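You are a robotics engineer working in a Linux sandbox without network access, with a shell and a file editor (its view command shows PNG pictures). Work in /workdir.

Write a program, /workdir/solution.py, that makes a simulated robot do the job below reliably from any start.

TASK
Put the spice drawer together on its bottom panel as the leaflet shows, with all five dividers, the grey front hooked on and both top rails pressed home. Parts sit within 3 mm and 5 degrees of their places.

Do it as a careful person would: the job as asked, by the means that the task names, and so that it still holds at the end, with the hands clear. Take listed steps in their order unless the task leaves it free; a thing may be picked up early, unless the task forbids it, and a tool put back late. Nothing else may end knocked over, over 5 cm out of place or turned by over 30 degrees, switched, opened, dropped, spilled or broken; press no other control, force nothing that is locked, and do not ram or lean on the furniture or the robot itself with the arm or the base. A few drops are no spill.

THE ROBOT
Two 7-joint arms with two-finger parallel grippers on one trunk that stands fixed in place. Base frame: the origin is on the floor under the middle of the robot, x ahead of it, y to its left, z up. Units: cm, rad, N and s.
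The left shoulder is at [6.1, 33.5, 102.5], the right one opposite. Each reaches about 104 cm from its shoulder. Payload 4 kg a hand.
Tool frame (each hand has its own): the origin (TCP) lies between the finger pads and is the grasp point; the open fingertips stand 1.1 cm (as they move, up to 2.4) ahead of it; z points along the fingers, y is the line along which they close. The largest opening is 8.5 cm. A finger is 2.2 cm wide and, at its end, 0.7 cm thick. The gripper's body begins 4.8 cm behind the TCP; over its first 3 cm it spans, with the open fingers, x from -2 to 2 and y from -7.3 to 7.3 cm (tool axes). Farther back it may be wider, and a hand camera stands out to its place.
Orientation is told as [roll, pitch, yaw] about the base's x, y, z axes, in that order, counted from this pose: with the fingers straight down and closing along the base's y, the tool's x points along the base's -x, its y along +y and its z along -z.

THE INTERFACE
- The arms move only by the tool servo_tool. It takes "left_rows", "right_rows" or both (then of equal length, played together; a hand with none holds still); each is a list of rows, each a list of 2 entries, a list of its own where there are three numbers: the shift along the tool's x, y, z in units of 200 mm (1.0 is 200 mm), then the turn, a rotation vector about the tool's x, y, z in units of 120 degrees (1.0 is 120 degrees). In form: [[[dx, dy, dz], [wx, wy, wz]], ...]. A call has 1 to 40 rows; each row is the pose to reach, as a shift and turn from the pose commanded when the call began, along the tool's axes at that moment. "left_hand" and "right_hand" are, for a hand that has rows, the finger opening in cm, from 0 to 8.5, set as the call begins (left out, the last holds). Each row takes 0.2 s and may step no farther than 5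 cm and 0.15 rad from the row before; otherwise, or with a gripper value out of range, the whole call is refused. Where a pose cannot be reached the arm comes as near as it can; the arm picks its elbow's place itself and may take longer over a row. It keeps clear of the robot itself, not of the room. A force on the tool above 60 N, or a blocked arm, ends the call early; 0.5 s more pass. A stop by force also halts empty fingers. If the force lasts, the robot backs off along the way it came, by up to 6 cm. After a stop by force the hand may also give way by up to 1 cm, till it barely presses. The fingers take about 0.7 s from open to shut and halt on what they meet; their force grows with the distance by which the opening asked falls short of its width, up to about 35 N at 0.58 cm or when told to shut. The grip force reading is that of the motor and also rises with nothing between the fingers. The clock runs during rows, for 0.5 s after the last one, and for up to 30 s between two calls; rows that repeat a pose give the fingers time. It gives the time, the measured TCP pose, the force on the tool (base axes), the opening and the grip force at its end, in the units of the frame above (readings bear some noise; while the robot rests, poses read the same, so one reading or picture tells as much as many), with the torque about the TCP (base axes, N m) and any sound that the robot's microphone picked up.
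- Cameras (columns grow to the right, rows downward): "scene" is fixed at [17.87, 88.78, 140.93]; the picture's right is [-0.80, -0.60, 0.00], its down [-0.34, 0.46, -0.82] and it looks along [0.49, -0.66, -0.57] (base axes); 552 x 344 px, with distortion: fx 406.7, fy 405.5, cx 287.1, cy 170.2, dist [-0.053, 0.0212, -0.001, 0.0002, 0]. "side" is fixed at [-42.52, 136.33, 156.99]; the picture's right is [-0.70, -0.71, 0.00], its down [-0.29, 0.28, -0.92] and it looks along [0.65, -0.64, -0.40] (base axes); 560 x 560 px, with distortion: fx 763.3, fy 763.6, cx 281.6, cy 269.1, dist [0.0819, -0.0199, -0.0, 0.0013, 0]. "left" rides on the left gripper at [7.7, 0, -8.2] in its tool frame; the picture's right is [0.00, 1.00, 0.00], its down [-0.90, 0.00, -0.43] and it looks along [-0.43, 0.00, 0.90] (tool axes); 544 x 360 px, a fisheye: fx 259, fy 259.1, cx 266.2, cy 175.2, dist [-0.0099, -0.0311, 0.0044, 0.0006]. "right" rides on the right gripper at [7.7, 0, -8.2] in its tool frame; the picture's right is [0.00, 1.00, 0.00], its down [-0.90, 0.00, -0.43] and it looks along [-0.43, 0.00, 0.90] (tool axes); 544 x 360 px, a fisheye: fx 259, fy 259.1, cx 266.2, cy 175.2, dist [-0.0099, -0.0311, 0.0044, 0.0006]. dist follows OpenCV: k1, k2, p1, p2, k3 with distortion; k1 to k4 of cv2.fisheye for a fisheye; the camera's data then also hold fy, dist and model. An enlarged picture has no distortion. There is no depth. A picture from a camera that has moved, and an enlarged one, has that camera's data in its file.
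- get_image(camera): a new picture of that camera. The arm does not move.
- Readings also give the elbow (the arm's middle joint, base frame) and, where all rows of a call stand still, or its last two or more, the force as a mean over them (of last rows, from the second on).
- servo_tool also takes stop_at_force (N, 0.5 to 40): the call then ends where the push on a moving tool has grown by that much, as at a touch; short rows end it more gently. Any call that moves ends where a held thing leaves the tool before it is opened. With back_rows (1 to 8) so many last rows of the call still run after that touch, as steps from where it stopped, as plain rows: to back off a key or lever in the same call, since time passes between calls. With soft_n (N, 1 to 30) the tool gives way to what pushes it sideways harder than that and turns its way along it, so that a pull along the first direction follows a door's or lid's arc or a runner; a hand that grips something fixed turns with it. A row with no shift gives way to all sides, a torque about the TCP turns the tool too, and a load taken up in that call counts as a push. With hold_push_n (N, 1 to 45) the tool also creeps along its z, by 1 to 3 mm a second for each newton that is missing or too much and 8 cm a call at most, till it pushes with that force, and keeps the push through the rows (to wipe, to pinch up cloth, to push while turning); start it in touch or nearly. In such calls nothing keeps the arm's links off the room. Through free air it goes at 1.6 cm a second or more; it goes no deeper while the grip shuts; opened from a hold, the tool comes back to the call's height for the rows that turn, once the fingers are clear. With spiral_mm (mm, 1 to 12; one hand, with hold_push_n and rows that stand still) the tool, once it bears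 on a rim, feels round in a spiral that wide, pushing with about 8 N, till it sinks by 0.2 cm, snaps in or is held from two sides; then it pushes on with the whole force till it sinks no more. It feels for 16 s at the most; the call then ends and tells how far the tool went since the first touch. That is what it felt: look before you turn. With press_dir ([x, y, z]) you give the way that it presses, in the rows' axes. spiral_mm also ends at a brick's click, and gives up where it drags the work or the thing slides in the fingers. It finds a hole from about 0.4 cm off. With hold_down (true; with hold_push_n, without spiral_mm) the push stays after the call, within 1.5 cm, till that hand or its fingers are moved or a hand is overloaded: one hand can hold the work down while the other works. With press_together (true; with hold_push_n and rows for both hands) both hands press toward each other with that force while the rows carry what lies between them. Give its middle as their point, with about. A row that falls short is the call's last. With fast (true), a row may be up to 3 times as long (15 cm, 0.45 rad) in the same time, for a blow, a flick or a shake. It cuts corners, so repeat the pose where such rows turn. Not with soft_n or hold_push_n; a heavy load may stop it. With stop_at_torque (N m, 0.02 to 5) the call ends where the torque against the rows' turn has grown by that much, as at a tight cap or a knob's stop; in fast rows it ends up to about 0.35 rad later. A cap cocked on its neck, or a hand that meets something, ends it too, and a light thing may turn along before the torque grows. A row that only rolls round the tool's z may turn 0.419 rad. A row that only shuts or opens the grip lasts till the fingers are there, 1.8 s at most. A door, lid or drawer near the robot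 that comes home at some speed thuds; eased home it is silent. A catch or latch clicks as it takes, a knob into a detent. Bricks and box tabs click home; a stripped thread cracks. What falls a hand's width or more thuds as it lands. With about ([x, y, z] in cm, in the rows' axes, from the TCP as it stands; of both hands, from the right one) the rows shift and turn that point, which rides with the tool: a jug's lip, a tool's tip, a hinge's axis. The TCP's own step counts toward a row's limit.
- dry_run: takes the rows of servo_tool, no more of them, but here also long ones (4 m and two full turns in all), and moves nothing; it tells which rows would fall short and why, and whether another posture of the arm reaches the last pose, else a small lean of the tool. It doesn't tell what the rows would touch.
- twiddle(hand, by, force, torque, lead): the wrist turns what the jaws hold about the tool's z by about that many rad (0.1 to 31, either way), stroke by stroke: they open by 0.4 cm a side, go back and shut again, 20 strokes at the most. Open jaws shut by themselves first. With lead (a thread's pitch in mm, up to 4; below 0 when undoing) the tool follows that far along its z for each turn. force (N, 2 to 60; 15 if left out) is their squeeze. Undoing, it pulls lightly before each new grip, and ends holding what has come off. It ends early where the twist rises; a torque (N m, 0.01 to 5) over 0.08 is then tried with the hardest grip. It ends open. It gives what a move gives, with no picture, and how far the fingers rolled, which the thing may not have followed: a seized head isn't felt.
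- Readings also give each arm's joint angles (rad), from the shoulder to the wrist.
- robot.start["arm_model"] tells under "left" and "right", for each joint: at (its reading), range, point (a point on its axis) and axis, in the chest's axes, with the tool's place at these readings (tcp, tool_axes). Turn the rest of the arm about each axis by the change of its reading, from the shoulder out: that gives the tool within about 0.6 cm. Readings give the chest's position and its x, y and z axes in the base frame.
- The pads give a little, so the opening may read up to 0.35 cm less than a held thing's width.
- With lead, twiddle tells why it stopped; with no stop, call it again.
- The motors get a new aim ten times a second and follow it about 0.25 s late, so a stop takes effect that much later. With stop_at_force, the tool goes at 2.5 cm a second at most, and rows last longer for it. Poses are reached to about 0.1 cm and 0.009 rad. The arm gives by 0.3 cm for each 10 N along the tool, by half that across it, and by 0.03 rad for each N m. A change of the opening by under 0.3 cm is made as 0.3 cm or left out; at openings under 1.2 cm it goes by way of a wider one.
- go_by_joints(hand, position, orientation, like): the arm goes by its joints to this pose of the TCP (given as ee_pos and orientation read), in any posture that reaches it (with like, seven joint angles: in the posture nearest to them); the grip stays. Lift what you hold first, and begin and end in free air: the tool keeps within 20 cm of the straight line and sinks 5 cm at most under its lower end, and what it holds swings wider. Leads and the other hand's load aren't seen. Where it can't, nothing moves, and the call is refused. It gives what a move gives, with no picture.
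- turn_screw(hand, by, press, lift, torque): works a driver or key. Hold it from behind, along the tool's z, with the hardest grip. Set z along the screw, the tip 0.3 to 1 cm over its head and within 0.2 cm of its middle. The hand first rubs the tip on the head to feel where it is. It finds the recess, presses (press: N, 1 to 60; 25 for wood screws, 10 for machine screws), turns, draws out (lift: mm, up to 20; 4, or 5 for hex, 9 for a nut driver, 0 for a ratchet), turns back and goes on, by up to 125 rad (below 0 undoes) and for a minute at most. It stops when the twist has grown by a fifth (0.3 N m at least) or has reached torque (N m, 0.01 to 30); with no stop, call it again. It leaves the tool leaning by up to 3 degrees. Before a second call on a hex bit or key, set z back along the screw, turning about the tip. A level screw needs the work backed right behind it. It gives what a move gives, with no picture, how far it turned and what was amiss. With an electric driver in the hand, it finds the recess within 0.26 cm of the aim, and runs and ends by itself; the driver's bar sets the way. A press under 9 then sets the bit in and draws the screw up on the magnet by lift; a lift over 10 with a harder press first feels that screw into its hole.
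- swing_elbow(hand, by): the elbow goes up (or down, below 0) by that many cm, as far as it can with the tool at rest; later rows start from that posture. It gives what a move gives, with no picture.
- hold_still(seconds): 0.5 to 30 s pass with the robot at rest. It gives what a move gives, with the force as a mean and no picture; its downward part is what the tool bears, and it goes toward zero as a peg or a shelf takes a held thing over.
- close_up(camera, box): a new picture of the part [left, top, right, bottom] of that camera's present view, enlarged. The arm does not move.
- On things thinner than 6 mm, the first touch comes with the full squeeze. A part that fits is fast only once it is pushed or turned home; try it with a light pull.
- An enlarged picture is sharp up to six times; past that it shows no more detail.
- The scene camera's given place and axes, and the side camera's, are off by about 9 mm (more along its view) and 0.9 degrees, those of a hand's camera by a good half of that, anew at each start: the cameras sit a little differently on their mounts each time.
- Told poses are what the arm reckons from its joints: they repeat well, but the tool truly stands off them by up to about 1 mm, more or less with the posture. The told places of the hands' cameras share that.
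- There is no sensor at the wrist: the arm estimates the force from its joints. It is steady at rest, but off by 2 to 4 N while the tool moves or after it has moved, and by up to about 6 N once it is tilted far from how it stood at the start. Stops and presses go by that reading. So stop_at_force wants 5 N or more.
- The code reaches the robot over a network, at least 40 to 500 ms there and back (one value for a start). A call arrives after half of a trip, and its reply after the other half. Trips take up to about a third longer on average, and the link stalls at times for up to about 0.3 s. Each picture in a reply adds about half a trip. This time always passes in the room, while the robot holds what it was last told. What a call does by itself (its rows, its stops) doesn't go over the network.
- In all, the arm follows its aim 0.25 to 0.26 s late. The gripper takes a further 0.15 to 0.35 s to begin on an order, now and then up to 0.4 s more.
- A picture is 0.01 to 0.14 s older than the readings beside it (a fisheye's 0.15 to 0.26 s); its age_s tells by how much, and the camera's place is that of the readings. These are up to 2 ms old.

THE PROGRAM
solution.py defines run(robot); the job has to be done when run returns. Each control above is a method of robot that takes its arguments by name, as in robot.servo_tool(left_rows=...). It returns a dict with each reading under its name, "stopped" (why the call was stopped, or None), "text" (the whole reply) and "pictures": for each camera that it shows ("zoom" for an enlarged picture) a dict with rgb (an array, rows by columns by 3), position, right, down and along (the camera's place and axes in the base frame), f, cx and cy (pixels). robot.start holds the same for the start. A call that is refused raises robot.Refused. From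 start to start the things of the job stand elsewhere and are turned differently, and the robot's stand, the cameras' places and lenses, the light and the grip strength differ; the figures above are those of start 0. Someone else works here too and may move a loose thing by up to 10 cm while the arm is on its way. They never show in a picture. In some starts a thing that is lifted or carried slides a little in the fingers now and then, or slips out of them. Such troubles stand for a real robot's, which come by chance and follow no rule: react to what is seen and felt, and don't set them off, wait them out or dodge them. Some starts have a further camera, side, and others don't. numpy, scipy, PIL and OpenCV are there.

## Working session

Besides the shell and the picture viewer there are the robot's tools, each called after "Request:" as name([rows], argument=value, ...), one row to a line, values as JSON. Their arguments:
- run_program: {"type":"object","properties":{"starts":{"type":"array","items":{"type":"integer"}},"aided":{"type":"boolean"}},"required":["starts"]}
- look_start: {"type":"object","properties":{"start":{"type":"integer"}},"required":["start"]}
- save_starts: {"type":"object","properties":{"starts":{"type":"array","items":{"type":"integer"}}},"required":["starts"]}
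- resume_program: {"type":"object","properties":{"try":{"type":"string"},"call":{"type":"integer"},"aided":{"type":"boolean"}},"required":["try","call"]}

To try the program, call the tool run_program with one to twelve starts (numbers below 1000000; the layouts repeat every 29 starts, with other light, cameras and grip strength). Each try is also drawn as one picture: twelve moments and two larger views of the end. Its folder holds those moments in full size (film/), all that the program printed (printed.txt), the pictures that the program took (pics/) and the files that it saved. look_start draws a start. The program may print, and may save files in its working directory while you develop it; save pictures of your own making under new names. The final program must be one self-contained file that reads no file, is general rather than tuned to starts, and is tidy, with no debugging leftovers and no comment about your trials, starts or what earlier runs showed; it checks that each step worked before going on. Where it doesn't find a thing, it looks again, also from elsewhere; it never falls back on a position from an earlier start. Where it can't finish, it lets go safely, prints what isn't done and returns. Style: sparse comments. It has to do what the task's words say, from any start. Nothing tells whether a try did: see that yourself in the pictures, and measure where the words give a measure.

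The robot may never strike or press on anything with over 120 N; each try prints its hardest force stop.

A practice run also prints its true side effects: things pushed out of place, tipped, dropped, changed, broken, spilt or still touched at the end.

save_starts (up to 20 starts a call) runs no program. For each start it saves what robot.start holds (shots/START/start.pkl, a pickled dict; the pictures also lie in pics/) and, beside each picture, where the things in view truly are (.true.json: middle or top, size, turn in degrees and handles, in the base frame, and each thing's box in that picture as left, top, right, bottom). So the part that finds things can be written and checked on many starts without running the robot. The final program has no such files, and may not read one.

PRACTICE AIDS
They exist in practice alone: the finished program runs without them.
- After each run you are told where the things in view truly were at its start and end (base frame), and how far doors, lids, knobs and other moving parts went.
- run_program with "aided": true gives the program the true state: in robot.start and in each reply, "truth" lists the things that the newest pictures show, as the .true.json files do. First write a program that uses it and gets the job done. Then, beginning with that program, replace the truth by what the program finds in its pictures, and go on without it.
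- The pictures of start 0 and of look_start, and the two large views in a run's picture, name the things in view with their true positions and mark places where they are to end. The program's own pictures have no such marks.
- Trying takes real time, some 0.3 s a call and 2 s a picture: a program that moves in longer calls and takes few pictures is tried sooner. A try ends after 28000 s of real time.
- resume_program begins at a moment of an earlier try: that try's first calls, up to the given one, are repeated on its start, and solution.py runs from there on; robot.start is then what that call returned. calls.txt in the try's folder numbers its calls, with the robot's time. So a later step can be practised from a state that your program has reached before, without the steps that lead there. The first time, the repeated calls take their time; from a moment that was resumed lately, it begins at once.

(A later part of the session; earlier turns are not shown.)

Request:
run_program(starts=[194,195,196,197,198,199,200,201,202,203,204,205], aided=false)

```text
start 194: the program ran to its end; ended at 923 s after 448 calls; force stops 0; side effects: none; picture: runs/036_start194/film.png
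truly, at the start (base frame, cm): drawer bottom middle [58.9, 8.2, 75.2], turned -90.0 degrees; drawer side middle [58.5, 39.6, 78.0], turned -90.0 degrees; drawer end middle [58.5, 35.3, 77.6], turned 90.0 degrees; dark divider middle [58.9, -12.1, 77.3], turned -92.0 degrees; drawer side middle [58.5, 30.9, 78.0], turned 90.0 degrees; drawer end middle [58.5, 26.6, 77.6], turned -90.0 degrees; dark divider middle [58.7, -19.5, 77.3], turned -92.0 degrees; light divider middle [59.0, -8.4, 77.3], turned -92.0 degrees; light divider middle [58.8, -15.8, 77.3], turned -92.0 degrees; light divider middle [58.5, -23.2, 77.3], turned -92.0 degrees; grey shaker front middle [58.1, 53.1, 78.4], turned -90.0 degrees; walnut top rail middle [53.4, -27.6, 74.6], turned -90.0 degrees; walnut top rail middle [69.5, -36.3, 74.6], turned 85.0 degrees; board rack middle [58.5, 33.1, 75.1], turned -90.0 degrees; divider rack middle [58.8, -15.8, 75.1], turned -92.0 degrees; drawer leaflet middle [87.0, 2.8, 87.3], turned -85.0 degrees
truly, at the end (base frame, cm): drawer bottom middle [59.2, 8.2, 75.2], turned -90.0 degrees; drawer side middle [59.2, 19.6, 78.4], turned -90.0 degrees; drawer end middle [48.3, 8.3, 78.0], turned 0.0 degrees; dark divider middle [59.2, 4.6, 77.7], turned -90.0 degrees; drawer side middle [59.2, -3.1, 78.4], turned 90.0 degrees; drawer end middle [70.1, 8.3, 78.0], turned 180.0 degrees; dark divider middle [59.2, 11.8, 77.7], turned -90.0 degrees; light divider middle [59.2, 8.3, 77.7], turned 180.0 degrees; light divider middle [64.6, 8.3, 77.7], turned 180.0 degrees; light divider middle [53.8, 8.3, 77.7], turned 0.0 degrees; grey shaker front middle [72.5, 8.1, 78.5], turned 180.0 degrees; walnut top rail middle [59.2, 19.6, 81.5], turned -90.0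 degrees; walnut top rail middle [59.2, -3.1, 81.5], turned 90.0 degrees; maple clamping caul middle [60.2, -73.3, 90.4], turned 89.0 degrees; board rack middle [58.5, 33.1, 75.1], turned -90.0 degrees; maple clamping caul middle [67.1, -73.7, 90.4], turned 89.0 degrees
The drawer is assembled.

start 195: the program ran to its end; ended at 833 s after 505 calls; force stops 0; side effects: none; picture: runs/036_start195/film.png
truly, at the start (base frame, cm): drawer bottom middle [55.2, 13.9, 75.2], turned 95.0 degrees; drawer side middle [60.7, 46.4, 78.0], turned -90.0 degrees; drawer end middle [60.7, 42.1, 77.6], turned 90.0 degrees; dark divider middle [55.9, -6.7, 77.3], turned -91.0 degrees; drawer side middle [60.7, 37.7, 78.0], turned 90.0 degrees; drawer end middle [60.6, 33.4, 77.6], turned -90.0 degrees; dark divider middle [55.8, -14.1, 77.3], turned -91.0 degrees; light divider middle [56.0, -3.0, 77.3], turned -91.0 degrees; light divider middle [55.9, -10.4, 77.3], turned -91.0 degrees; light divider middle [55.7, -17.8, 77.3], turned -91.0 degrees; grey shaker front middle [65.1, 63.6, 78.4], turned -78.0 degrees; walnut top rail middle [59.2, -23.1, 74.6], turned -90.0 degrees; walnut top rail middle [69.2, -30.9, 74.6], turned -97.0 degrees; divider rack middle [55.9, -10.4, 75.1], turned -91.0 degrees
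truly, at the end (base frame, cm): drawer bottom middle [55.3, 14.0, 75.2], turned 95.0 degrees; drawer side middle [54.4, 25.3, 78.4], turned -85.0 degrees; drawer end middle [44.4, 13.1, 78.0], turned 5.0 degrees; dark divider middle [55.0, 17.6, 77.7], turned -85.0 degrees; drawer side middle [56.2, 2.6, 78.4], turned 95.0 degrees; drawer end middle [66.2, 14.9, 78.0], turned -175.0 degrees; dark divider middle [55.5, 10.4, 77.7], turned -85.0 degrees; light divider middle [60.7, 14.4, 77.7], turned -175.0 degrees; light divider middle [55.3, 14.0, 77.7], turned -175.0 degrees; light divider middle [49.9, 13.5, 77.7], turned -175.0 degrees; grey shaker front middle [68.6, 15.0, 78.5], turned -175.0 degrees; walnut top rail middle [54.4, 25.3, 81.5], turned -85.0 degrees; walnut top rail middle [56.2, 2.6, 81.5], turned -85.0 degrees; maple clamping caul middle [60.2, -68.3, 90.4], turned 89.0 degrees; maple clamping caul middle [67.1, -68.7, 90.4], turned 89.0 degrees; board rack middle [60.7, 39.9, 75.1], turned -91.0 degrees
The drawer is assembled.

start 196: the program ran to its end; ended at 1114 s after 530 calls; force stops 0; side effects: none; picture: runs/036_start196/film.png
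truly, at the start (base frame, cm): drawer bottom middle [61.1, 17.8, 75.2], turned -91.0 degrees; drawer side middle [59.7, 49.0, 78.0], turned -90.0 degrees; drawer end middle [59.7, 44.6, 77.6], turned 90.0 degrees; dark divider middle [66.2, -2.2, 77.3], turned -93.0 degrees; drawer side middle [59.6, 40.3, 78.0], turned 90.0 degrees; drawer end middle [59.6, 35.9, 77.6], turned -90.0 degrees; dark divider middle [65.8, -9.6, 77.3], turned -93.0 degrees; light divider middle [66.4, 1.5, 77.3], turned -93.0 degrees; light divider middle [66.0, -5.9, 77.3], turned -93.0 degrees; light divider middle [65.6, -13.3, 77.3], turned -93.0 degrees; grey shaker front middle [66.4, 61.2, 78.4], turned 69.0 degrees; walnut top rail middle [62.6, -20.5, 74.6], turned -93.0 degrees; walnut top rail middle [76.7, -27.0, 74.6], turned 92.0 degrees; board rack middle [59.6, 42.5, 75.1], turned -90.0 degrees; divider rack middle [66.0, -5.9, 75.1], turned -93.0 degrees; drawer leaflet middle [91.0, 10.3, 87.3], turned -92.0 degrees
truly, at the end (base frame, cm): drawer bottom middle [61.7, 18.1, 75.2], turned -91.0 degrees; drawer side middle [61.9, 29.5, 78.4], turned -91.0 degrees; drawer end middle [50.8, 18.4, 78.0], turned -1.0 degrees; dark divider middle [61.8, 21.7, 77.7], turned -91.0 degrees; drawer side middle [61.5, 6.8, 78.4], turned 89.0 degrees; drawer end middle [72.6, 17.9, 78.0], turned 179.0 degrees; dark divider middle [61.7, 14.5, 77.7], turned -91.0 degrees; light divider middle [67.1, 18.0, 77.7], turned 179.0 degrees; light divider middle [61.7, 18.1, 77.7], turned 179.0 degrees; light divider middle [56.3, 18.3, 77.7], turned -1.0 degrees; grey shaker front middle [48.4, 18.4, 78.5], turned -1.0 degrees; walnut top rail middle [61.9, 29.5, 81.5], turned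 -91.0 degrees; walnut top rail middle [61.5, 6.8, 81.5], turned 89.0 degrees; maple clamping caul middle [65.2, -63.2, 90.4], turned 89.0 degrees; board rack middle [59.6, 42.2, 75.1], turned -90.0 degrees; maple clamping caul middle [72.2, -63.7, 90.4], turned 89.0 degrees
Looking again: the rail is not where it was.
The drawer is assembled.

start 197: the program ran to its end; ended at 1086 s after 516 calls; force stops 0; side effects: none; picture: runs/036_start197/film.png
truly, at the start (base frame, cm): drawer bottom middle [69.6, 34.0, 75.2], turned -82.0 degrees; drawer side middle [69.6, 66.5, 78.0], turned -100.0 degrees; drawer end middle [68.8, 62.2, 77.6], turned 80.0 degrees; dark divider middle [69.6, 7.5, 77.3], turned -92.0 degrees; drawer side middle [68.0, 57.9, 78.0], turned 80.0 degrees; drawer end middle [67.2, 53.6, 77.6], turned -100.0 degrees; dark divider middle [69.3, 0.1, 77.3], turned -92.0 degrees; light divider middle [69.8, 11.2, 77.3], turned -92.0 degrees; light divider middle [69.5, 3.8, 77.3], turned -92.0 degrees; light divider middle [69.2, -3.6, 77.3], turned -92.0 degrees; grey shaker front middle [69.1, 80.5, 78.4], turned 72.0 degrees; walnut top rail middle [73.1, -10.7, 74.6], turned -96.0 degrees; walnut top rail middle [71.1, -18.5, 74.6], turned 84.0 degrees; divider rack middle [69.5, 3.8, 75.1], turned -92.0 degrees
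truly, at the end (base frame, cm): drawer bottom middle [64.5, 33.0, 75.2], turned -82.0 degrees; drawer side middle [62.9, 44.3, 78.4], turned -82.0 degrees; drawer end middle [53.7, 31.5, 78.0], turned 8.0 degrees; dark divider middle [65.0, 29.4, 77.7], turned -82.0 degrees; drawer side middle [66.0, 21.8, 78.4], turned 98.0 degrees; drawer end middle [75.3, 34.5, 78.0], turned -172.0 degrees; dark divider middle [64.0, 36.6, 77.7], turned -82.0 degrees; light divider middle [69.9, 33.8, 77.7], turned -172.0 degrees; light divider middle [59.2, 32.3, 77.7], turned -172.0 degrees; light divider middle [64.5, 33.0, 77.7], turned -172.0 degrees; grey shaker front middle [51.3, 31.2, 78.5], turned 8.0 degrees; walnut top rail middle [62.9, 44.3, 81.5], turned -82.0 degrees; walnut top rail middle [66.0, 21.8, 81.5], turned 98.0 degrees; maple clamping caul middle [70.2, -53.3, 90.4], turned 89.0 degrees; maple clamping caul middle [77.1, -53.7, 90.4], turned 89.0 degrees; maple clamping caul middle [83.5, -53.8, 90.4], turned 93.0 degrees
Trying again: the side slipped out of the left hand.
Looking again: the dark is not where it was.
The drawer is assembled.

start 198: the program ran to its end; ended at 774 s after 435 calls; force stops 0; side effects: none; picture: runs/036_start198/film.png
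truly, at the start (base frame, cm): drawer bottom middle [74.1, 14.6, 75.2], turned 102.0 degrees; drawer side middle [77.4, 47.0, 78.0], turned -92.0 degrees; drawer end middle [77.2, 42.7, 77.6], turned 88.0 degrees; dark divider middle [71.2, -7.1, 77.3], turned -91.0 degrees; drawer side middle [77.0, 38.3, 78.0], turned 88.0 degrees; drawer end middle [76.9, 34.0, 77.6], turned -92.0 degrees; dark divider middle [71.0, -14.5, 77.3], turned -91.0 degrees; light divider middle [71.3, -3.4, 77.3], turned -91.0 degrees; light divider middle [71.1, -10.8, 77.3], turned -91.0 degrees; light divider middle [71.0, -18.2, 77.3], turned -91.0 degrees; grey shaker front middle [84.7, 60.4, 78.4], turned -98.0 degrees; walnut top rail middle [76.7, -24.2, 74.6], turned -84.0 degrees; walnut top rail middle [68.2, -32.9, 74.6], turned -107.0 degrees; divider rack middle [71.1, -10.8, 75.1], turned -91.0 degrees
truly, at the end (base frame, cm): drawer bottom middle [69.4, 15.5, 75.2], turned 103.0 degrees; drawer side middle [66.8, 26.5, 78.4], turned -77.0 degrees; drawer end middle [58.7, 13.0, 78.0], turned 13.0 degrees; dark divider middle [68.5, 19.0, 77.7], turned -77.0 degrees; drawer side middle [71.9, 4.4, 78.4], turned 103.0 degrees; drawer end middle [80.0, 17.9, 78.0], turned -167.0 degrees; dark divider middle [70.2, 12.0, 77.7], turned -77.0 degrees; light divider middle [69.4, 15.4, 77.7], turned -167.0 degrees; light divider middle [64.1, 14.2, 77.7], turned -167.0 degrees; light divider middle [74.6, 16.7, 77.7], turned -167.0 degrees; grey shaker front middle [56.4, 12.3, 78.5], turned 13.0 degrees; walnut top rail middle [66.8, 26.5, 81.5], turned -77.0 degrees; walnut top rail middle [71.9, 4.4, 81.5], turned -77.0 degrees; maple clamping caul middle [75.2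, -68.3, 90.4], turned 89.0 degrees; board rack middle [77.1, 40.1, 75.1], turned -92.0 degrees; maple clamping caul middle [82.1, -68.7, 90.4], turned 89.0 degrees
The drawer is assembled.

start 199: the program ran to its end; ended at 965 s after 547 calls; force stops 0; side effects: none; picture: runs/036_start199/film.png
truly, at the start (base frame, cm): drawer bottom middle [67.7, 9.7, 75.2], turned -86.0 degrees; drawer side middle [68.0, 40.1, 78.0], turned -88.0 degrees; drawer end middle [68.2, 35.7, 77.6], turned 92.0 degrees; dark divider middle [70.9, -13.8, 77.3], turned -92.0 degrees; drawer side middle [68.3, 31.4, 78.0], turned 92.0 degrees; drawer end middle [68.5, 27.0, 77.6], turned -88.0 degrees; dark divider middle [70.6, -21.2, 77.3], turned -92.0 degrees; light divider middle [71.0, -10.1, 77.3], turned -92.0 degrees; light divider middle [70.7, -17.5, 77.3], turned -92.0 degrees; light divider middle [70.4, -24.9, 77.3], turned -92.0 degrees; grey shaker front middle [68.9, 54.4, 78.4], turned 64.0 degrees; walnut top rail middle [69.8, -30.7, 74.6], turned 84.0 degrees; walnut top rail middle [72.8, -39.3, 74.6], turned 78.0 degrees; divider rack middle [70.7, -17.5, 75.1], turned -92.0 degrees; board rack middle [68.3, 33.5, 75.1], turned -88.0 degrees
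truly, at the end (base frame, cm): drawer bottom middle [65.9, 9.5, 75.2], turned -86.0 degrees; drawer side middle [65.0, 20.8, 78.4], turned -86.0 degrees; drawer end middle [55.0, 8.7, 78.0], turned 4.0 degrees; dark divider middle [66.2, 5.9, 77.7], turned -86.0 degrees; drawer side middle [66.8, -1.8, 78.4], turned 94.0 degrees; drawer end middle [76.8, 10.4, 78.0], turned -176.0 degrees; dark divider middle [65.7, 13.1, 77.7], turned -86.0 degrees; light divider middle [65.9, 9.5, 77.7], turned -176.0 degrees; light divider middle [71.3, 9.9, 77.7], turned -176.0 degrees; light divider middle [60.5, 9.1, 77.7], turned 4.0 degrees; grey shaker front middle [52.6, 8.3, 78.5], turned 4.0 degrees; walnut top rail middle [65.0, 20.8, 81.5], turned 94.0 degrees; walnut top rail middle [66.8, -1.8, 81.5], turned 94.0 degrees; maple clamping caul middle [70.2, -73.2, 90.4], turned 89.0 degrees; board rack middle [68.3, 33.5, 75.1], turned -88.0 degrees; maple clamping caul middle [77.2, -73.7, 90.4], turned 89.0 degrees
Trying again: the end slipped out of the left hand.
Trying again: the front slid in the fingers.
The drawer is assembled.

start 200: the program ran to its end; ended at 924 s after 488 calls; force stops 0; side effects: none; picture: runs/036_start200/film.png
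truly, at the start (base frame, cm): drawer bottom middle [57.9, 29.8, 75.2], turned -98.0 degrees; drawer side middle [54.7, 61.0, 78.0], turned -98.0 degrees; drawer end middle [54.1, 56.7, 77.6], turned 82.0 degrees; dark divider middle [56.6, 7.6, 77.3], turned -98.0 degrees; drawer side middle [53.5, 52.4, 78.0], turned 82.0 degrees; drawer end middle [53.0, 48.1, 77.6], turned -98.0 degrees; dark divider middle [55.5, 0.3, 77.3], turned -98.0 degrees; light divider middle [57.1, 11.3, 77.3], turned -98.0 degrees; light divider middle [56.1, 4.0, 77.3], turned -98.0 degrees; light divider middle [55.0, -3.4, 77.3], turned -98.0 degrees; grey shaker front middle [66.1, 78.4, 78.4], turned 112.0 degrees; walnut top rail middle [67.4, -10.0, 74.6], turned -91.0 degrees; walnut top rail middle [59.1, -16.4, 74.6], turned 76.0 degrees; divider rack middle [56.1, 4.0, 75.1], turned -98.0 degrees; drawer leaflet middle [86.2, 25.9, 87.3], turned -82.0 degrees; board rack middle [53.8, 54.5, 75.1], turned -98.0 degrees
truly, at the end (base frame, cm): drawer bottom middle [58.3, 29.8, 75.2], turned -98.0 degrees; drawer side middle [59.8, 41.1, 78.4], turned -98.0 degrees; drawer end middle [69.1, 28.3, 78.0], turned 172.0 degrees; dark divider middle [58.8, 33.4, 77.7], turned -98.0 degrees; drawer side middle [56.7, 18.6, 78.4], turned 82.0 degrees; drawer end middle [47.5, 31.3, 78.0], turned -8.0 degrees; dark divider middle [57.8, 26.3, 77.7], turned -98.0 degrees; light divider middle [63.6, 29.1, 77.7], turned -8.0 degrees; light divider middle [52.9, 30.6, 77.7], turned -8.0 degrees; light divider middle [58.3, 29.8, 77.7], turned -8.0 degrees; grey shaker front middle [45.1, 31.7, 78.5], turned -8.0 degrees; walnut top rail middle [56.7, 18.6, 81.5], turned -98.0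 degrees; walnut top rail middle [59.8, 41.1, 81.5], turned 82.0 degrees; maple clamping caul middle [60.2, -53.2, 90.4], turned 89.0 degrees; maple clamping caul middle [67.2, -53.7, 90.4], turned 89.0 degrees; maple clamping caul middle [73.5, -53.7, 90.4], turned 93.0 degrees
The drawer is assembled.

start 201: the program ran to its end; ended at 914 s after 478 calls; force stops 0; side effects: none; picture: runs/036_start201/film.png
truly, at the start (base frame, cm): drawer bottom middle [68.2, 20.8, 75.2], turned 91.0 degrees; drawer side middle [72.3, 51.0, 78.0], turned -89.0 degrees; drawer end middle [72.4, 46.7, 77.6], turned 91.0 degrees; dark divider middle [69.2, 0.0, 77.3], turned -86.0 degrees; drawer side middle [72.5, 42.3, 78.0], turned 91.0 degrees; drawer end middle [72.6, 38.0, 77.6], turned -89.0 degrees; dark divider middle [69.7, -7.4, 77.3], turned -86.0 degrees; light divider middle [68.9, 3.7, 77.3], turned -86.0 degrees; light divider middle [69.4, -3.7, 77.3], turned -86.0 degrees; light divider middle [70.0, -11.1, 77.3], turned -86.0 degrees; grey shaker front middle [92.9, 59.1, 78.4], turned -87.0 degrees; walnut top rail middle [72.4, -18.9, 74.6], turned -85.0 degrees; walnut top rail middle [75.9, -24.6, 74.6], turned 96.0 degrees; divider rack middle [69.4, -3.7, 75.1], turned -86.0 degrees
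truly, at the end (base frame, cm): drawer bottom middle [64.2, 20.8, 75.2], turned 90.0 degrees; drawer side middle [64.1, 32.2, 78.4], turned -90.0 degrees; drawer end middle [53.2, 20.7, 78.0], turned 0.0 degrees; dark divider middle [64.1, 24.4, 77.7], turned -90.0 degrees; drawer side middle [64.2, 9.4, 78.4], turned 90.0 degrees; drawer end middle [75.1, 20.9, 78.0], turned -180.0 degrees; dark divider middle [64.2, 17.2, 77.7], turned -90.0 degrees; light divider middle [64.2, 20.8, 77.7], turned -180.0 degrees; light divider middle [69.6, 20.8, 77.7], turned -180.0 degrees; light divider middle [58.8, 20.7, 77.7], turned 0.0 degrees; grey shaker front middle [50.8, 20.7, 78.5], turned 0.0 degrees; walnut top rail middle [64.1, 32.2, 81.5], turned -90.0 degrees; walnut top rail middle [64.2, 9.4, 81.5], turned 90.0 degrees; maple clamping caul middle [75.2, -63.3, 90.4], turned 89.0 degrees; board rack middle [72.5, 44.4, 75.1], turned -89.0 degrees; maple clamping caul middle [82.1, -63.7, 90.4], turned 89.0 degrees
The drawer is assembled.

start 202: the program ran to its end; ended at 838 s after 472 calls; force stops 0; side effects: none; picture: runs/036_start202/film.png
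truly, at the start (base frame, cm): drawer bottom middle [68.6, 32.2, 75.2], turned -104.0 degrees; drawer side middle [68.8, 63.9, 78.0], turned -85.0 degrees; drawer end middle [69.1, 59.6, 77.6], turned 95.0 degrees; dark divider middle [64.6, 9.1, 77.3], turned -93.0 degrees; drawer side middle [69.5, 55.3, 78.0], turned 95.0 degrees; drawer end middle [69.8, 50.9, 77.6], turned -85.0 degrees; dark divider middle [64.2, 1.8, 77.3], turned -93.0 degrees; light divider middle [64.8, 12.8, 77.3], turned -93.0 degrees; light divider middle [64.4, 5.4, 77.3], turned -93.0 degrees; light divider middle [64.0, -1.9, 77.3], turned -93.0 degrees; grey shaker front middle [79.0, 78.2, 78.4], turned 87.0 degrees; walnut top rail middle [70.4, -8.3, 74.6], turned -90.0 degrees; walnut top rail middle [62.9, -16.1, 74.6], turned -108.0 degrees; divider rack middle [64.4, 5.4, 75.1], turned -93.0 degrees; board rack middle [69.3, 57.4, 75.1], turned -85.0 degrees; maple clamping caul middle [70.2, -53.3, 90.4], turned 89.0 degrees
truly, at the end (base frame, cm): drawer bottom middle [65.7, 32.3, 75.2], turned -104.0 degrees; drawer side middle [68.3, 43.4, 78.4], turned -104.0 degrees; drawer end middle [76.3, 29.8, 78.0], turned 166.0 degrees; dark divider middle [64.9, 28.8, 77.7], turned -104.0 degrees; drawer side middle [63.0, 21.3, 78.4], turned 76.0 degrees; drawer end middle [55.1, 34.9, 78.0], turned -14.0 degrees; dark divider middle [66.5, 35.8, 77.7], turned -104.0 degrees; light divider middle [71.0, 31.1, 77.7], turned -14.0 degrees; light divider middle [60.5, 33.6, 77.7], turned -14.0 degrees; light divider middle [65.7, 32.3, 77.7], turned -14.0 degrees; grey shaker front middle [52.7, 35.5, 78.5], turned -14.0 degrees; walnut top rail middle [63.0, 21.3, 81.5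], turned -104.0 degrees; walnut top rail middle [68.3, 43.4, 81.5], turned -104.0 degrees; maple clamping caul middle [70.2, -53.3, 90.4], turned 89.0 degrees; maple clamping caul middle [77.1, -53.7, 90.4], turned 89.0 degrees; board rack middle [69.3, 57.4, 75.1], turned -85.0 degrees
The drawer is assembled.

start 203: the program ran to its end; ended at 1035 s after 601 calls; force stops 0; side effects: none; picture: runs/036_start203/film.png
truly, at the start (base frame, cm): drawer bottom middle [71.1, 12.6, 75.2], turned -90.0 degrees; drawer side middle [74.6, 47.0, 78.0], turned -93.0 degrees; drawer end middle [74.4, 42.7, 77.6], turned 87.0 degrees; dark divider middle [73.5, -8.3, 77.3], turned -89.0 degrees; drawer side middle [74.2, 38.3, 78.0], turned 87.0 degrees; drawer end middle [74.1, 34.0, 77.6], turned -93.0 degrees; dark divider middle [73.6, -15.7, 77.3], turned -89.0 degrees; light divider middle [73.5, -4.6, 77.3], turned -89.0 degrees; light divider middle [73.5, -12.0, 77.3], turned -89.0 degrees; light divider middle [73.6, -19.4, 77.3], turned -89.0 degrees; grey shaker front middle [74.2, 61.1, 78.4], turned -100.0 degrees; walnut top rail middle [77.9, -24.5, 74.6], turned -92.0 degrees; walnut top rail middle [78.9, -29.7, 74.6], turned -92.0 degrees; divider rack middle [73.5, -12.0, 75.1], turned -89.0 degrees
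truly, at the end (base frame, cm): drawer bottom middle [64.2, 12.7, 75.2], turned -91.0 degrees; drawer side middle [64.3, 24.0, 78.4], turned -91.0 degrees; drawer end middle [53.3, 12.9, 78.0], turned -1.0 degrees; dark divider middle [64.3, 16.3, 77.7], turned -91.0 degrees; drawer side middle [64.0, 1.4, 78.4], turned 89.0 degrees; drawer end middle [75.1, 12.6, 78.0], turned 179.0 degrees; dark divider middle [64.2, 9.1, 77.7], turned -91.0 degrees; light divider middle [69.6, 12.6, 77.7], turned 179.0 degrees; light divider middle [58.8, 12.8, 77.7], turned 179.0 degrees; light divider middle [64.2, 12.7, 77.7], turned -1.0 degrees; grey shaker front middle [50.8, 12.9, 78.5], turned -1.0 degrees; walnut top rail middle [64.0, 1.4, 81.5], turned -91.0 degrees; walnut top rail middle [64.3, 24.0, 81.5], turned -91.0 degrees; maple clamping caul middle [75.2, -68.2, 90.4], turned 89.0 degrees; board rack middle [74.4, 40.5, 75.1], turned -93.0 degrees; maple clamping caul middle [82.2, -68.7, 90.4], turned 89.0 degrees
Trying again: the light slipped out of the right hand.
Looking again: the front is not where it was.
The drawer is assembled.

start 204: the program ran to its end; ended at 918 s after 474 calls; force stops 0; side effects: none; picture: runs/036_start204/film.png
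truly, at the start (base frame, cm): drawer bottom middle [64.2, 19.6, 75.2], turned -100.0 degrees; drawer side middle [61.6, 53.1, 78.0], turned -87.0 degrees; drawer end middle [61.8, 48.8, 77.6], turned 93.0 degrees; dark divider middle [64.3, -2.6, 77.3], turned -89.0 degrees; drawer side middle [62.0, 44.4, 78.0], turned 93.0 degrees; drawer end middle [62.2, 40.1, 77.6], turned -87.0 degrees; dark divider middle [64.5, -10.0, 77.3], turned -89.0 degrees; light divider middle [64.2, 1.1, 77.3], turned -89.0 degrees; light divider middle [64.4, -6.3, 77.3], turned -89.0 degrees; light divider middle [64.6, -13.7, 77.3], turned -89.0 degrees; grey shaker front middle [63.3, 63.8, 78.4], turned 93.0 degrees; walnut top rail middle [60.5, -18.9, 74.6], turned -88.0 degrees; walnut top rail middle [62.4, -28.2, 74.6], turned -116.0 degrees; divider rack middle [64.4, -6.3, 75.1], turned -89.0 degrees; board rack middle [61.9, 46.6, 75.1], turned -87.0 degrees; drawer leaflet middle [90.0, 29.3, 87.3], turned -89.0 degrees
truly, at the end (base frame, cm): drawer bottom middle [61.3, 19.7, 75.2], turned -100.0 degrees; drawer side middle [63.2, 30.9, 78.4], turned -100.0 degrees; drawer end middle [50.5, 21.6, 78.0], turned -10.0 degrees; dark divider middle [60.7, 16.2, 77.7], turned -100.0 degrees; drawer side middle [59.3, 8.6, 78.4], turned 80.0 degrees; drawer end middle [72.0, 17.9, 78.0], turned 170.0 degrees; dark divider middle [61.9, 23.3, 77.7], turned -100.0 degrees; light divider middle [61.3, 19.7, 77.7], turned -10.0 degrees; light divider middle [55.9, 20.7, 77.7], turned -10.0 degrees; light divider middle [66.6, 18.8, 77.7], turned 170.0 degrees; grey shaker front middle [48.1, 22.0, 78.5], turned -10.0 degrees; walnut top rail middle [63.2, 30.9, 81.5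], turned -100.0 degrees; walnut top rail middle [59.3, 8.6, 81.5], turned -100.0 degrees; maple clamping caul middle [65.2, -63.3, 90.4], turned 89.0 degrees; maple clamping caul middle [72.1, -63.7, 90.4], turned 89.0 degrees; board rack middle [61.9, 46.6, 75.1], turned -87.0 degrees
The drawer is assembled.

start 205: the program ran to its end; ended at 804 s after 484 calls; force stops 0; side effects: none; picture: runs/036_start205/film.png
truly, at the start (base frame, cm): drawer bottom middle [65.0, 9.3, 75.2], turned -84.0 degrees; drawer side middle [64.4, 41.5, 78.0], turned -94.0 degrees; drawer end middle [64.2, 37.2, 77.6], turned 86.0 degrees; dark divider middle [57.8, -11.9, 77.3], turned -93.0 degrees; drawer side middle [63.9, 32.8, 78.0], turned 86.0 degrees; drawer end middle [63.6, 28.5, 77.6], turned -94.0 degrees; dark divider middle [57.5, -19.3, 77.3], turned -93.0 degrees; light divider middle [58.0, -8.2, 77.3], turned -93.0 degrees; light divider middle [57.6, -15.6, 77.3], turned -93.0 degrees; light divider middle [57.3, -23.0, 77.3], turned -93.0 degrees; grey shaker front middle [65.1, 50.8, 78.4], turned -82.0 degrees; walnut top rail middle [66.2, -28.3, 74.6], turned -88.0 degrees; walnut top rail middle [67.2, -34.4, 74.6], turned 93.0 degrees; divider rack middle [57.6, -15.6, 75.1], turned -93.0 degrees; board rack middle [64.0, 35.0, 75.1], turned -94.0 degrees; maple clamping caul middle [65.2, -73.3, 90.4], turned 89.0 degrees
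truly, at the end (base frame, cm): drawer bottom middle [65.2, 9.3, 75.2], turned -84.0 degrees; drawer side middle [64.1, 20.6, 78.4], turned -84.0 degrees; drawer end middle [54.4, 8.2, 78.0], turned 6.0 degrees; dark divider middle [65.6, 5.7, 77.7], turned -84.0 degrees; drawer side middle [66.4, -2.0, 78.4], turned 96.0 degrees; drawer end middle [76.1, 10.4, 78.0], turned -174.0 degrees; dark divider middle [64.9, 12.9, 77.7], turned -84.0 degrees; light divider middle [70.6, 9.8, 77.7], turned -174.0 degrees; light divider middle [65.2, 9.3, 77.7], turned -174.0 degrees; light divider middle [59.9, 8.7, 77.7], turned 6.0 degrees; grey shaker front middle [52.0, 7.9, 78.5], turned 6.0 degrees; walnut top rail middle [66.4, -2.0, 81.5], turned -84.0 degrees; walnut top rail middle [64.1, 20.6, 81.5], turned 96.0 degrees; maple clamping caul middle [65.2, -73.3, 90.4], turned 89.0 degrees; board rack middle [64.0, 34.9, 75.1], turned -94.0 degrees; maple clamping caul middle [72.1, -73.7, 90.4], turned 89.0 degrees
The drawer is assembled.
```

```bash
cd /workdir && md5sum solution.py runs/036_start205/solution.py && cat > dev/measure.py <<'EOF'
import numpy as np, sys
# per start: bottom, then parts as kind x y z turn
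D = {
194: "b 59.2 8.2 75.2 -90;s 59.2 19.6 78.4 -90;e 48.3 8.3 78.0 0;d 59.2 4.6 77.7 -90;s 59.2 -3.1 78.4 90;e 70.1 8.3 78.0 180;d 59.2 11.8 77.7 -90;l 59.2 8.3 77.7 180;l 64.6 8.3 77.7 180;l 53.8 8.3 77.7 0;f 72.5 8.1 78.5 180;r 59.2 19.6 81.5 -90;r 59.2 -3.1 81.5 90",
195: "b 55.3 14.0 75.2 95;s 54.4 25.3 78.4 -85;e 44.4 13.1 78.0 5;d 55.0 17.6 77.7 -85;s 56.2 2.6 78.4 95;e 66.2 14.9 78.0 -175;d 55.5 10.4 77.7 -85;l 60.7 14.4 77.7 -175;l 55.3 14.0 77.7 -175;l 49.9 13.5 77.7 -175;f 68.6 15.0 78.5 -175;r 54.4 25.3 81.5 -85;r 56.2 2.6 81.5 -85",
196: "b 61.7 18.1 75.2 -91;s 61.9 29.5 78.4 -91;e 50.8 18.4 78.0 -1;d 61.8 21.7 77.7 -91;s 61.5 6.8 78.4 89;e 72.6 17.9 78.0 179;d 61.7 14.5 77.7 -91;l 67.1 18.0 77.7 179;l 61.7 18.1 77.7 179;l 56.3 18.3 77.7 -1;f 48.4 18.4 78.5 -1;r 61.9 29.5 81.5 -91;r 61.5 6.8 81.5 89",
197: "b 64.5 33.0 75.2 -82;s 62.9 44.3 78.4 -82;e 53.7 31.5 78.0 8;d 65.0 29.4 77.7 -82;s 66.0 21.8 78.4 98;e 75.3 34.5 78.0 -172;d 64.0 36.6 77.7 -82;l 69.9 33.8 77.7 -172;l 59.2 32.3 77.7 -172;l 64.5 33.0 77.7 -172;f 51.3 31.2 78.5 8;r 62.9 44.3 81.5 -82;r 66.0 21.8 81.5 98",
198: "b 69.4 15.5 75.2 103;s 66.8 26.5 78.4 -77;e 58.7 13.0 78.0 13;d 68.5 19.0 77.7 -77;s 71.9 4.4 78.4 103;e 80.0 17.9 78.0 -167;d 70.2 12.0 77.7 -77;l 69.4 15.4 77.7 -167;l 64.1 14.2 77.7 -167;l 74.6 16.7 77.7 -167;f 56.4 12.3 78.5 13;r 66.8 26.5 81.5 -77;r 71.9 4.4 81.5 -77",
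199: "b 65.9 9.5 75.2 -86;s 65.0 20.8 78.4 -86;e 55.0 8.7 78.0 4;d 66.2 5.9 77.7 -86;s 66.8 -1.8 78.4 94;e 76.8 10.4 78.0 -176;d 65.7 13.1 77.7 -86;l 65.9 9.5 77.7 -176;l 71.3 9.9 77.7 -176;l 60.5 9.1 77.7 4;f 52.6 8.3 78.5 4;r 65.0 20.8 81.5 94;r 66.8 -1.8 81.5 94",
200: "b 58.3 29.8 75.2 -98;s 59.8 41.1 78.4 -98;e 69.1 28.3 78.0 172;d 58.8 33.4 77.7 -98;s 56.7 18.6 78.4 82;e 47.5 31.3 78.0 -8;d 57.8 26.3 77.7 -98;l 63.6 29.1 77.7 -8;l 52.9 30.6 77.7 -8;l 58.3 29.8 77.7 -8;f 45.1 31.7 78.5 -8;r 56.7 18.6 81.5 -98;r 59.8 41.1 81.5 82",
201: "b 64.2 20.8 75.2 90;s 64.1 32.2 78.4 -90;e 53.2 20.7 78.0 0;d 64.1 24.4 77.7 -90;s 64.2 9.4 78.4 90;e 75.1 20.9 78.0 -180;d 64.2 17.2 77.7 -90;l 64.2 20.8 77.7 -180;l 69.6 20.8 77.7 -180;l 58.8 20.7 77.7 0;f 50.8 20.7 78.5 0;r 64.1 32.2 81.5 -90;r 64.2 9.4 81.5 90",
202: "b 65.7 32.3 75.2 -104;s 68.3 43.4 78.4 -104;e 76.3 29.8 78.0 166;d 64.9 28.8 77.7 -104;s 63.0 21.3 78.4 76;e 55.1 34.9 78.0 -14;d 66.5 35.8 77.7 -104;l 71.0 31.1 77.7 -14;l 60.5 33.6 77.7 -14;l 65.7 32.3 77.7 -14;f 52.7 35.5 78.5 -14;r 63.0 21.3 81.5 -104;r 68.3 43.4 81.5 -104",
203: "b 64.2 12.7 75.2 -91;s 64.3 24.0 78.4 -91;e 53.3 12.9 78.0 -1;d 64.3 16.3 77.7 -91;s 64.0 1.4 78.4 89;e 75.1 12.6 78.0 179;d 64.2 9.1 77.7 -91;l 69.6 12.6 77.7 179;l 58.8 12.8 77.7 179;l 64.2 12.7 77.7 -1;f 50.8 12.9 78.5 -1;r 64.0 1.4 81.5 -91;r 64.3 24.0 81.5 -91",
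204: "b 61.3 19.7 75.2 -100;s 63.2 30.9 78.4 -100;e 50.5 21.6 78.0 -10;d 60.7 16.2 77.7 -100;s 59.3 8.6 78.4 80;e 72.0 17.9 78.0 170;d 61.9 23.3 77.7 -100;l 61.3 19.7 77.7 -10;l 55.9 20.7 77.7 -10;l 66.6 18.8 77.7 170;f 48.1 22.0 78.5 -10;r 63.2 30.9 81.5 -100;r 59.3 8.6 81.5 -100",
205: "b 65.2 9.3 75.2 -84;s 64.1 20.6 78.4 -84;e 54.4 8.2 78.0 6;d 65.6 5.7 77.7 -84;s 66.4 -2.0 78.4 96;e 76.1 10.4 78.0 -174;d 64.9 12.9 77.7 -84;l 70.6 9.8 77.7 -174;l 65.2 9.3 77.7 -174;l 59.9 8.7 77.7 6;f 52.0 7.9 78.5 6;r 66.4 -2.0 81.5 -84;r 64.1 20.6 81.5 96",
}
SEAT = {"s": [(11.35,0),(-11.35,0)], "r": [(11.35,0),(-11.35,0)], "e": [(0,10.9),(0,-10.9)], "d": [(3.6,0),(-3.6,0)],
        "l": [(0,0),(0,5.4),(0,-5.4)], "f": [(0,13.35),(0,-13.35)]}
Z = dict(s=78.4, e=78.0, d=77.7, l=77.7, f=78.5, r=81.5)
def report(D):
    for st, txt in D.items():
        rows = [(r.split()[0], *map(float, r.split()[1:])) for r in txt.split(";")]
        _, bx, by, bz, bt = rows[0]; a = np.radians(bt)
        worst, ang, used = 0, 0, set()
        for k, x, y, z, t in rows[1:]:
            u = (x-bx)*np.cos(a)+(y-by)*np.sin(a); v = -(x-bx)*np.sin(a)+(y-by)*np.cos(a)
            e, i = min((np.linalg.norm((u-p, v-q, z-Z[k])), i) for i, (p, q) in enumerate(SEAT[k]))
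            used.add((k, i)); worst = max(worst, e); ang = max(ang, abs((t-bt+45) % 90-45))
        print(st, "distinct seats", len(used), "worst %.1f mm" % (10*worst), "turn %.0f deg" % ang)
if __name__ == "__main__": report(D)
EOF
python3 dev/measure.py
```

```text
b4ca47f1e4bc0450199d788c0f70afff  solution.py
b4ca47f1e4bc0450199d788c0f70afff  runs/036_start205/solution.py
194 distinct seats 12 worst 1.1 mm turn 0 deg
195 distinct seats 12 worst 1.6 mm turn 0 deg
196 distinct seats 12 worst 1.1 mm turn 0 deg
197 distinct seats 12 worst 0.9 mm turn 0 deg
198 distinct seats 12 worst 2.0 mm turn 0 deg
199 distinct seats 12 worst 2.7 mm turn 0 deg
200 distinct seats 12 worst 1.0 mm turn 0 deg
201 distinct seats 12 worst 1.4 mm turn 0 deg
202 distinct seats 12 worst 1.7 mm turn 0 deg
203 distinct seats 12 worst 1.1 mm turn 0 deg
204 distinct seats 12 worst 1.0 mm turn 0 deg
205 distinct seats 12 worst 0.9 mm turn 0 deg
```

View /workdir/runs/036_start197/film.png

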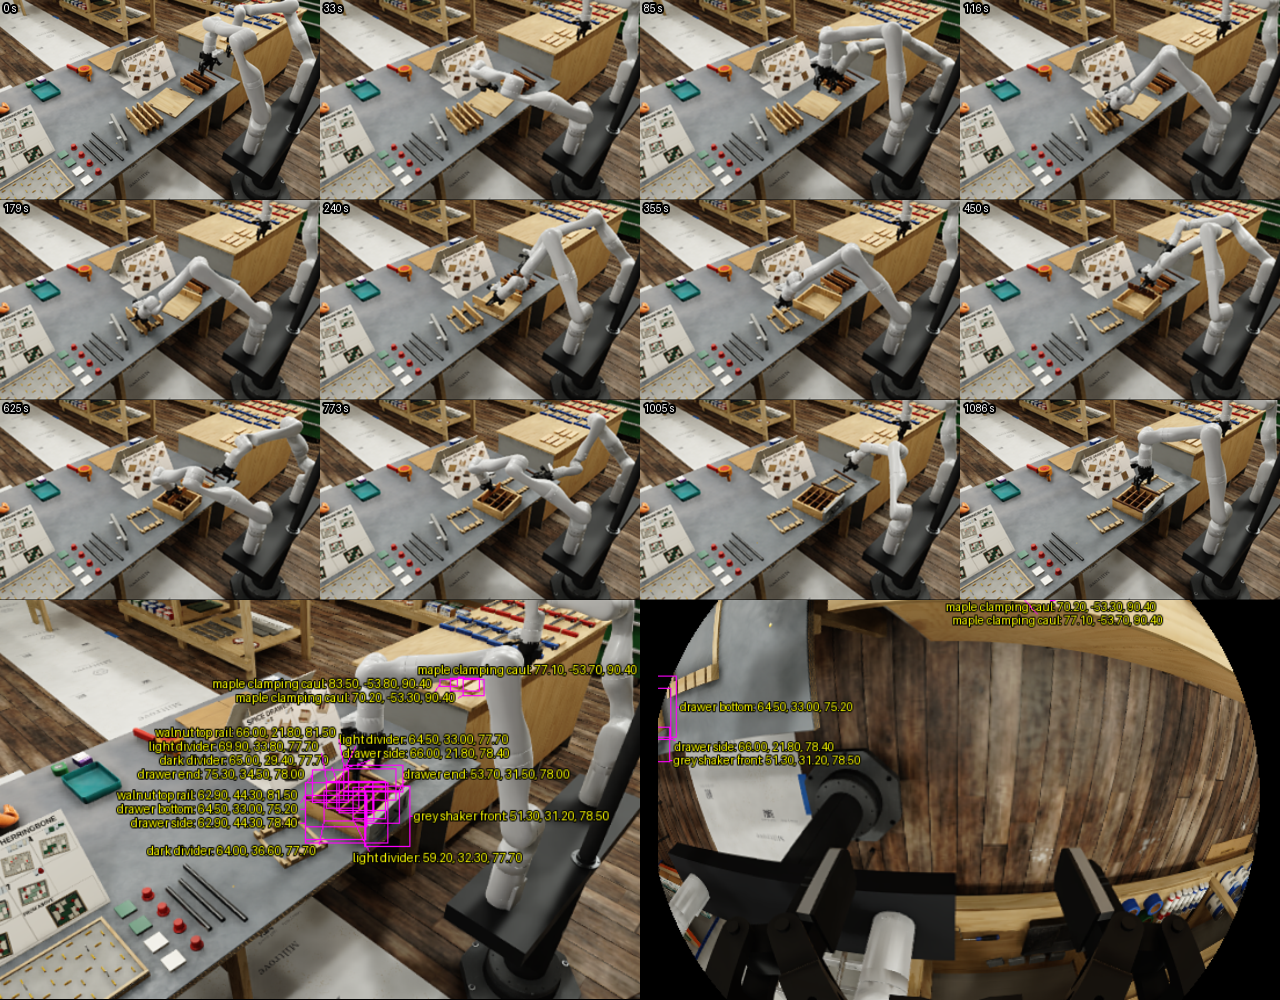

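View /workdir/runs/036_start199/film.png

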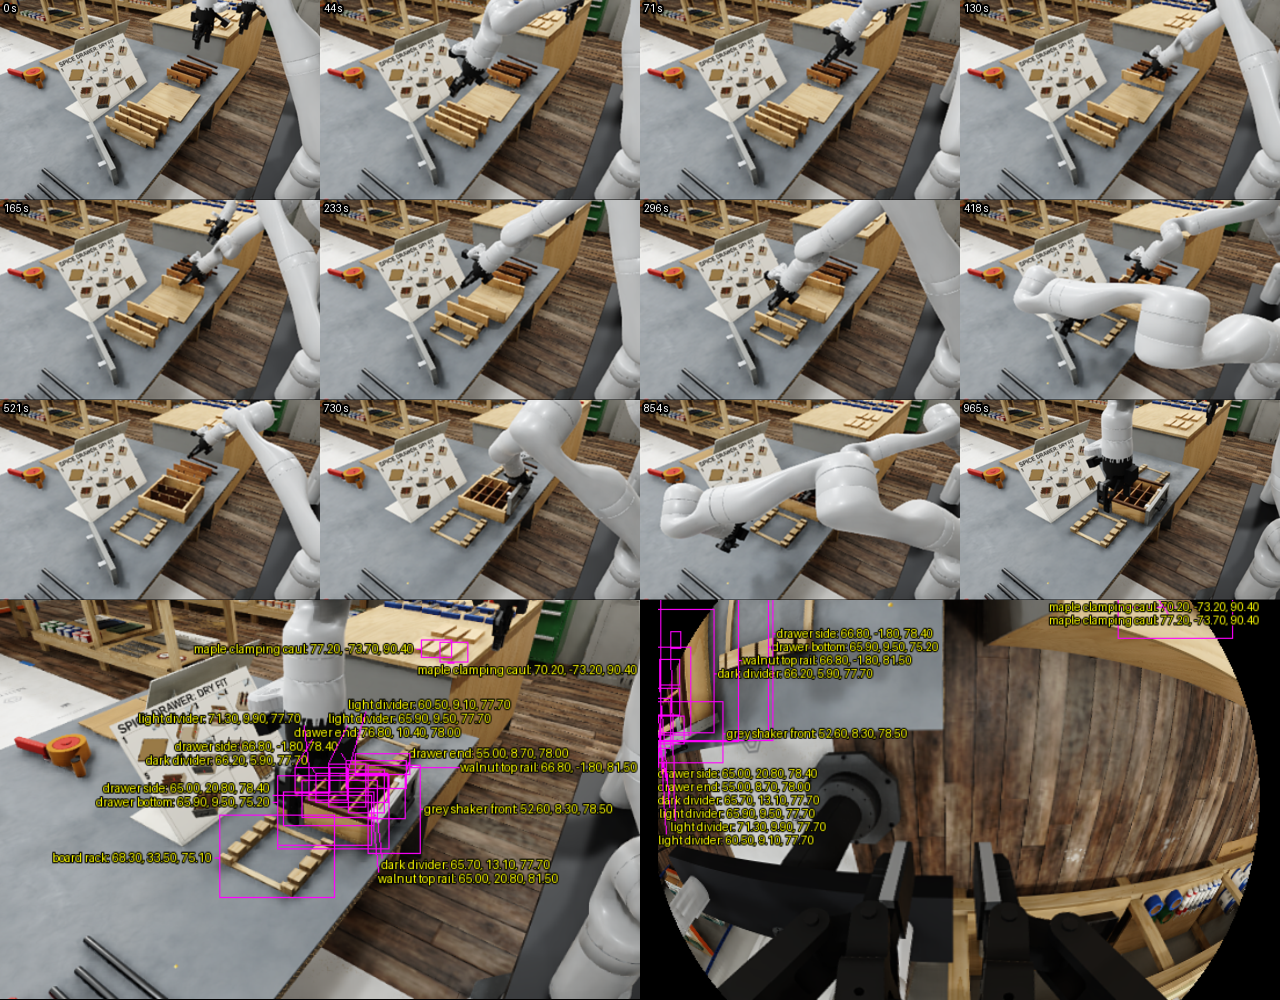

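View /workdir/runs/036_start203/film.png

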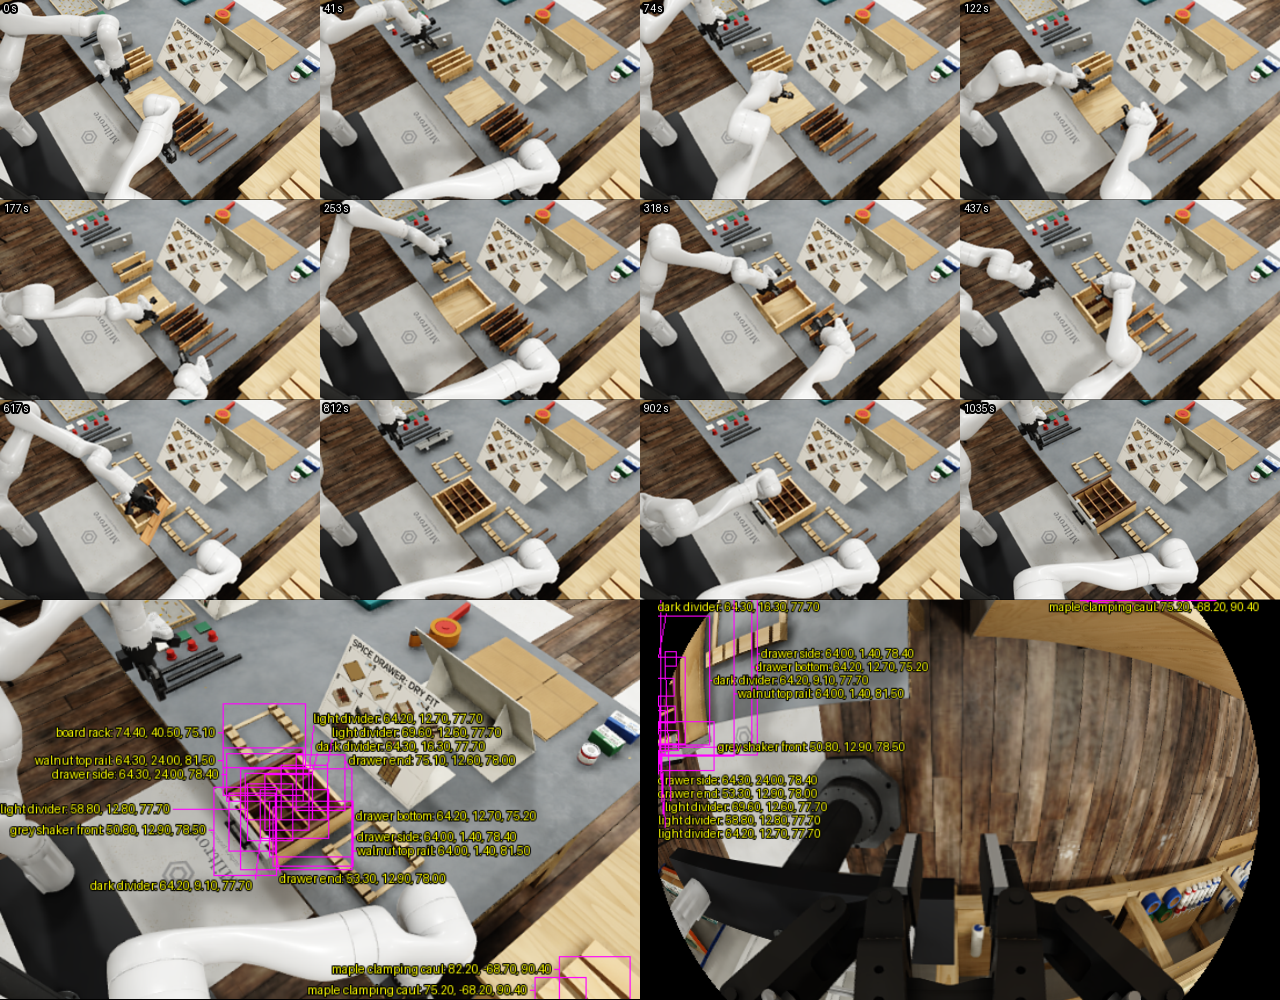

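```bash
cd /workdir && cat > dev/measure2.py <<'EOF'
import numpy as np
from measure import D, SEAT, Z
def report(D):
    for st, txt in D.items():
        rows = [(r.split()[0], *map(float, r.split()[1:])) for r in txt.split(";")]
        _, bx, by, bz, bt = rows[0]
        def errs(deg):
            a = np.radians(deg); out = []
            for k, x, y, z, t in rows[1:]:
                u = (x-bx)*np.cos(a)+(y-by)*np.sin(a); v = -(x-bx)*np.sin(a)+(y-by)*np.cos(a)
                out.append((min(np.linalg.norm((u-p, v-q, z-Z[k])) for p, q in SEAT[k]), k))
            return out
        deg = min(np.arange(bt-.5, bt+.501, .02), key=lambda d: sum(e*e for e, k in errs(d) if k in "se"))
        e, k = max(errs(deg))
        print(st, "panel %.2f deg" % deg, "worst %.1f mm (%s)" % (10*e, k))
if __name__ == "__main__": report(D)
EOF
cd dev && python3 measure2.py
```

```text
194 panel -90.00 deg worst 1.1 mm (f)
195 panel 94.62 deg worst 0.9 mm (d)
196 panel -91.16 deg worst 0.9 mm (l)
197 panel -82.12 deg worst 0.8 mm (l)
198 panel 102.98 deg worst 2.0 mm (f)
199 panel -85.50 deg worst 1.5 mm (f)
200 panel -97.88 deg worst 0.8 mm (s)
201 panel 90.38 deg worst 1.0 mm (e)
202 panel -103.50 deg worst 0.9 mm (f)
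203 panel -90.78 deg worst 0.7 mm (s)
204 panel -99.84 deg worst 1.1 mm (l)
205 panel -84.20 deg worst 1.0 mm (f)
```

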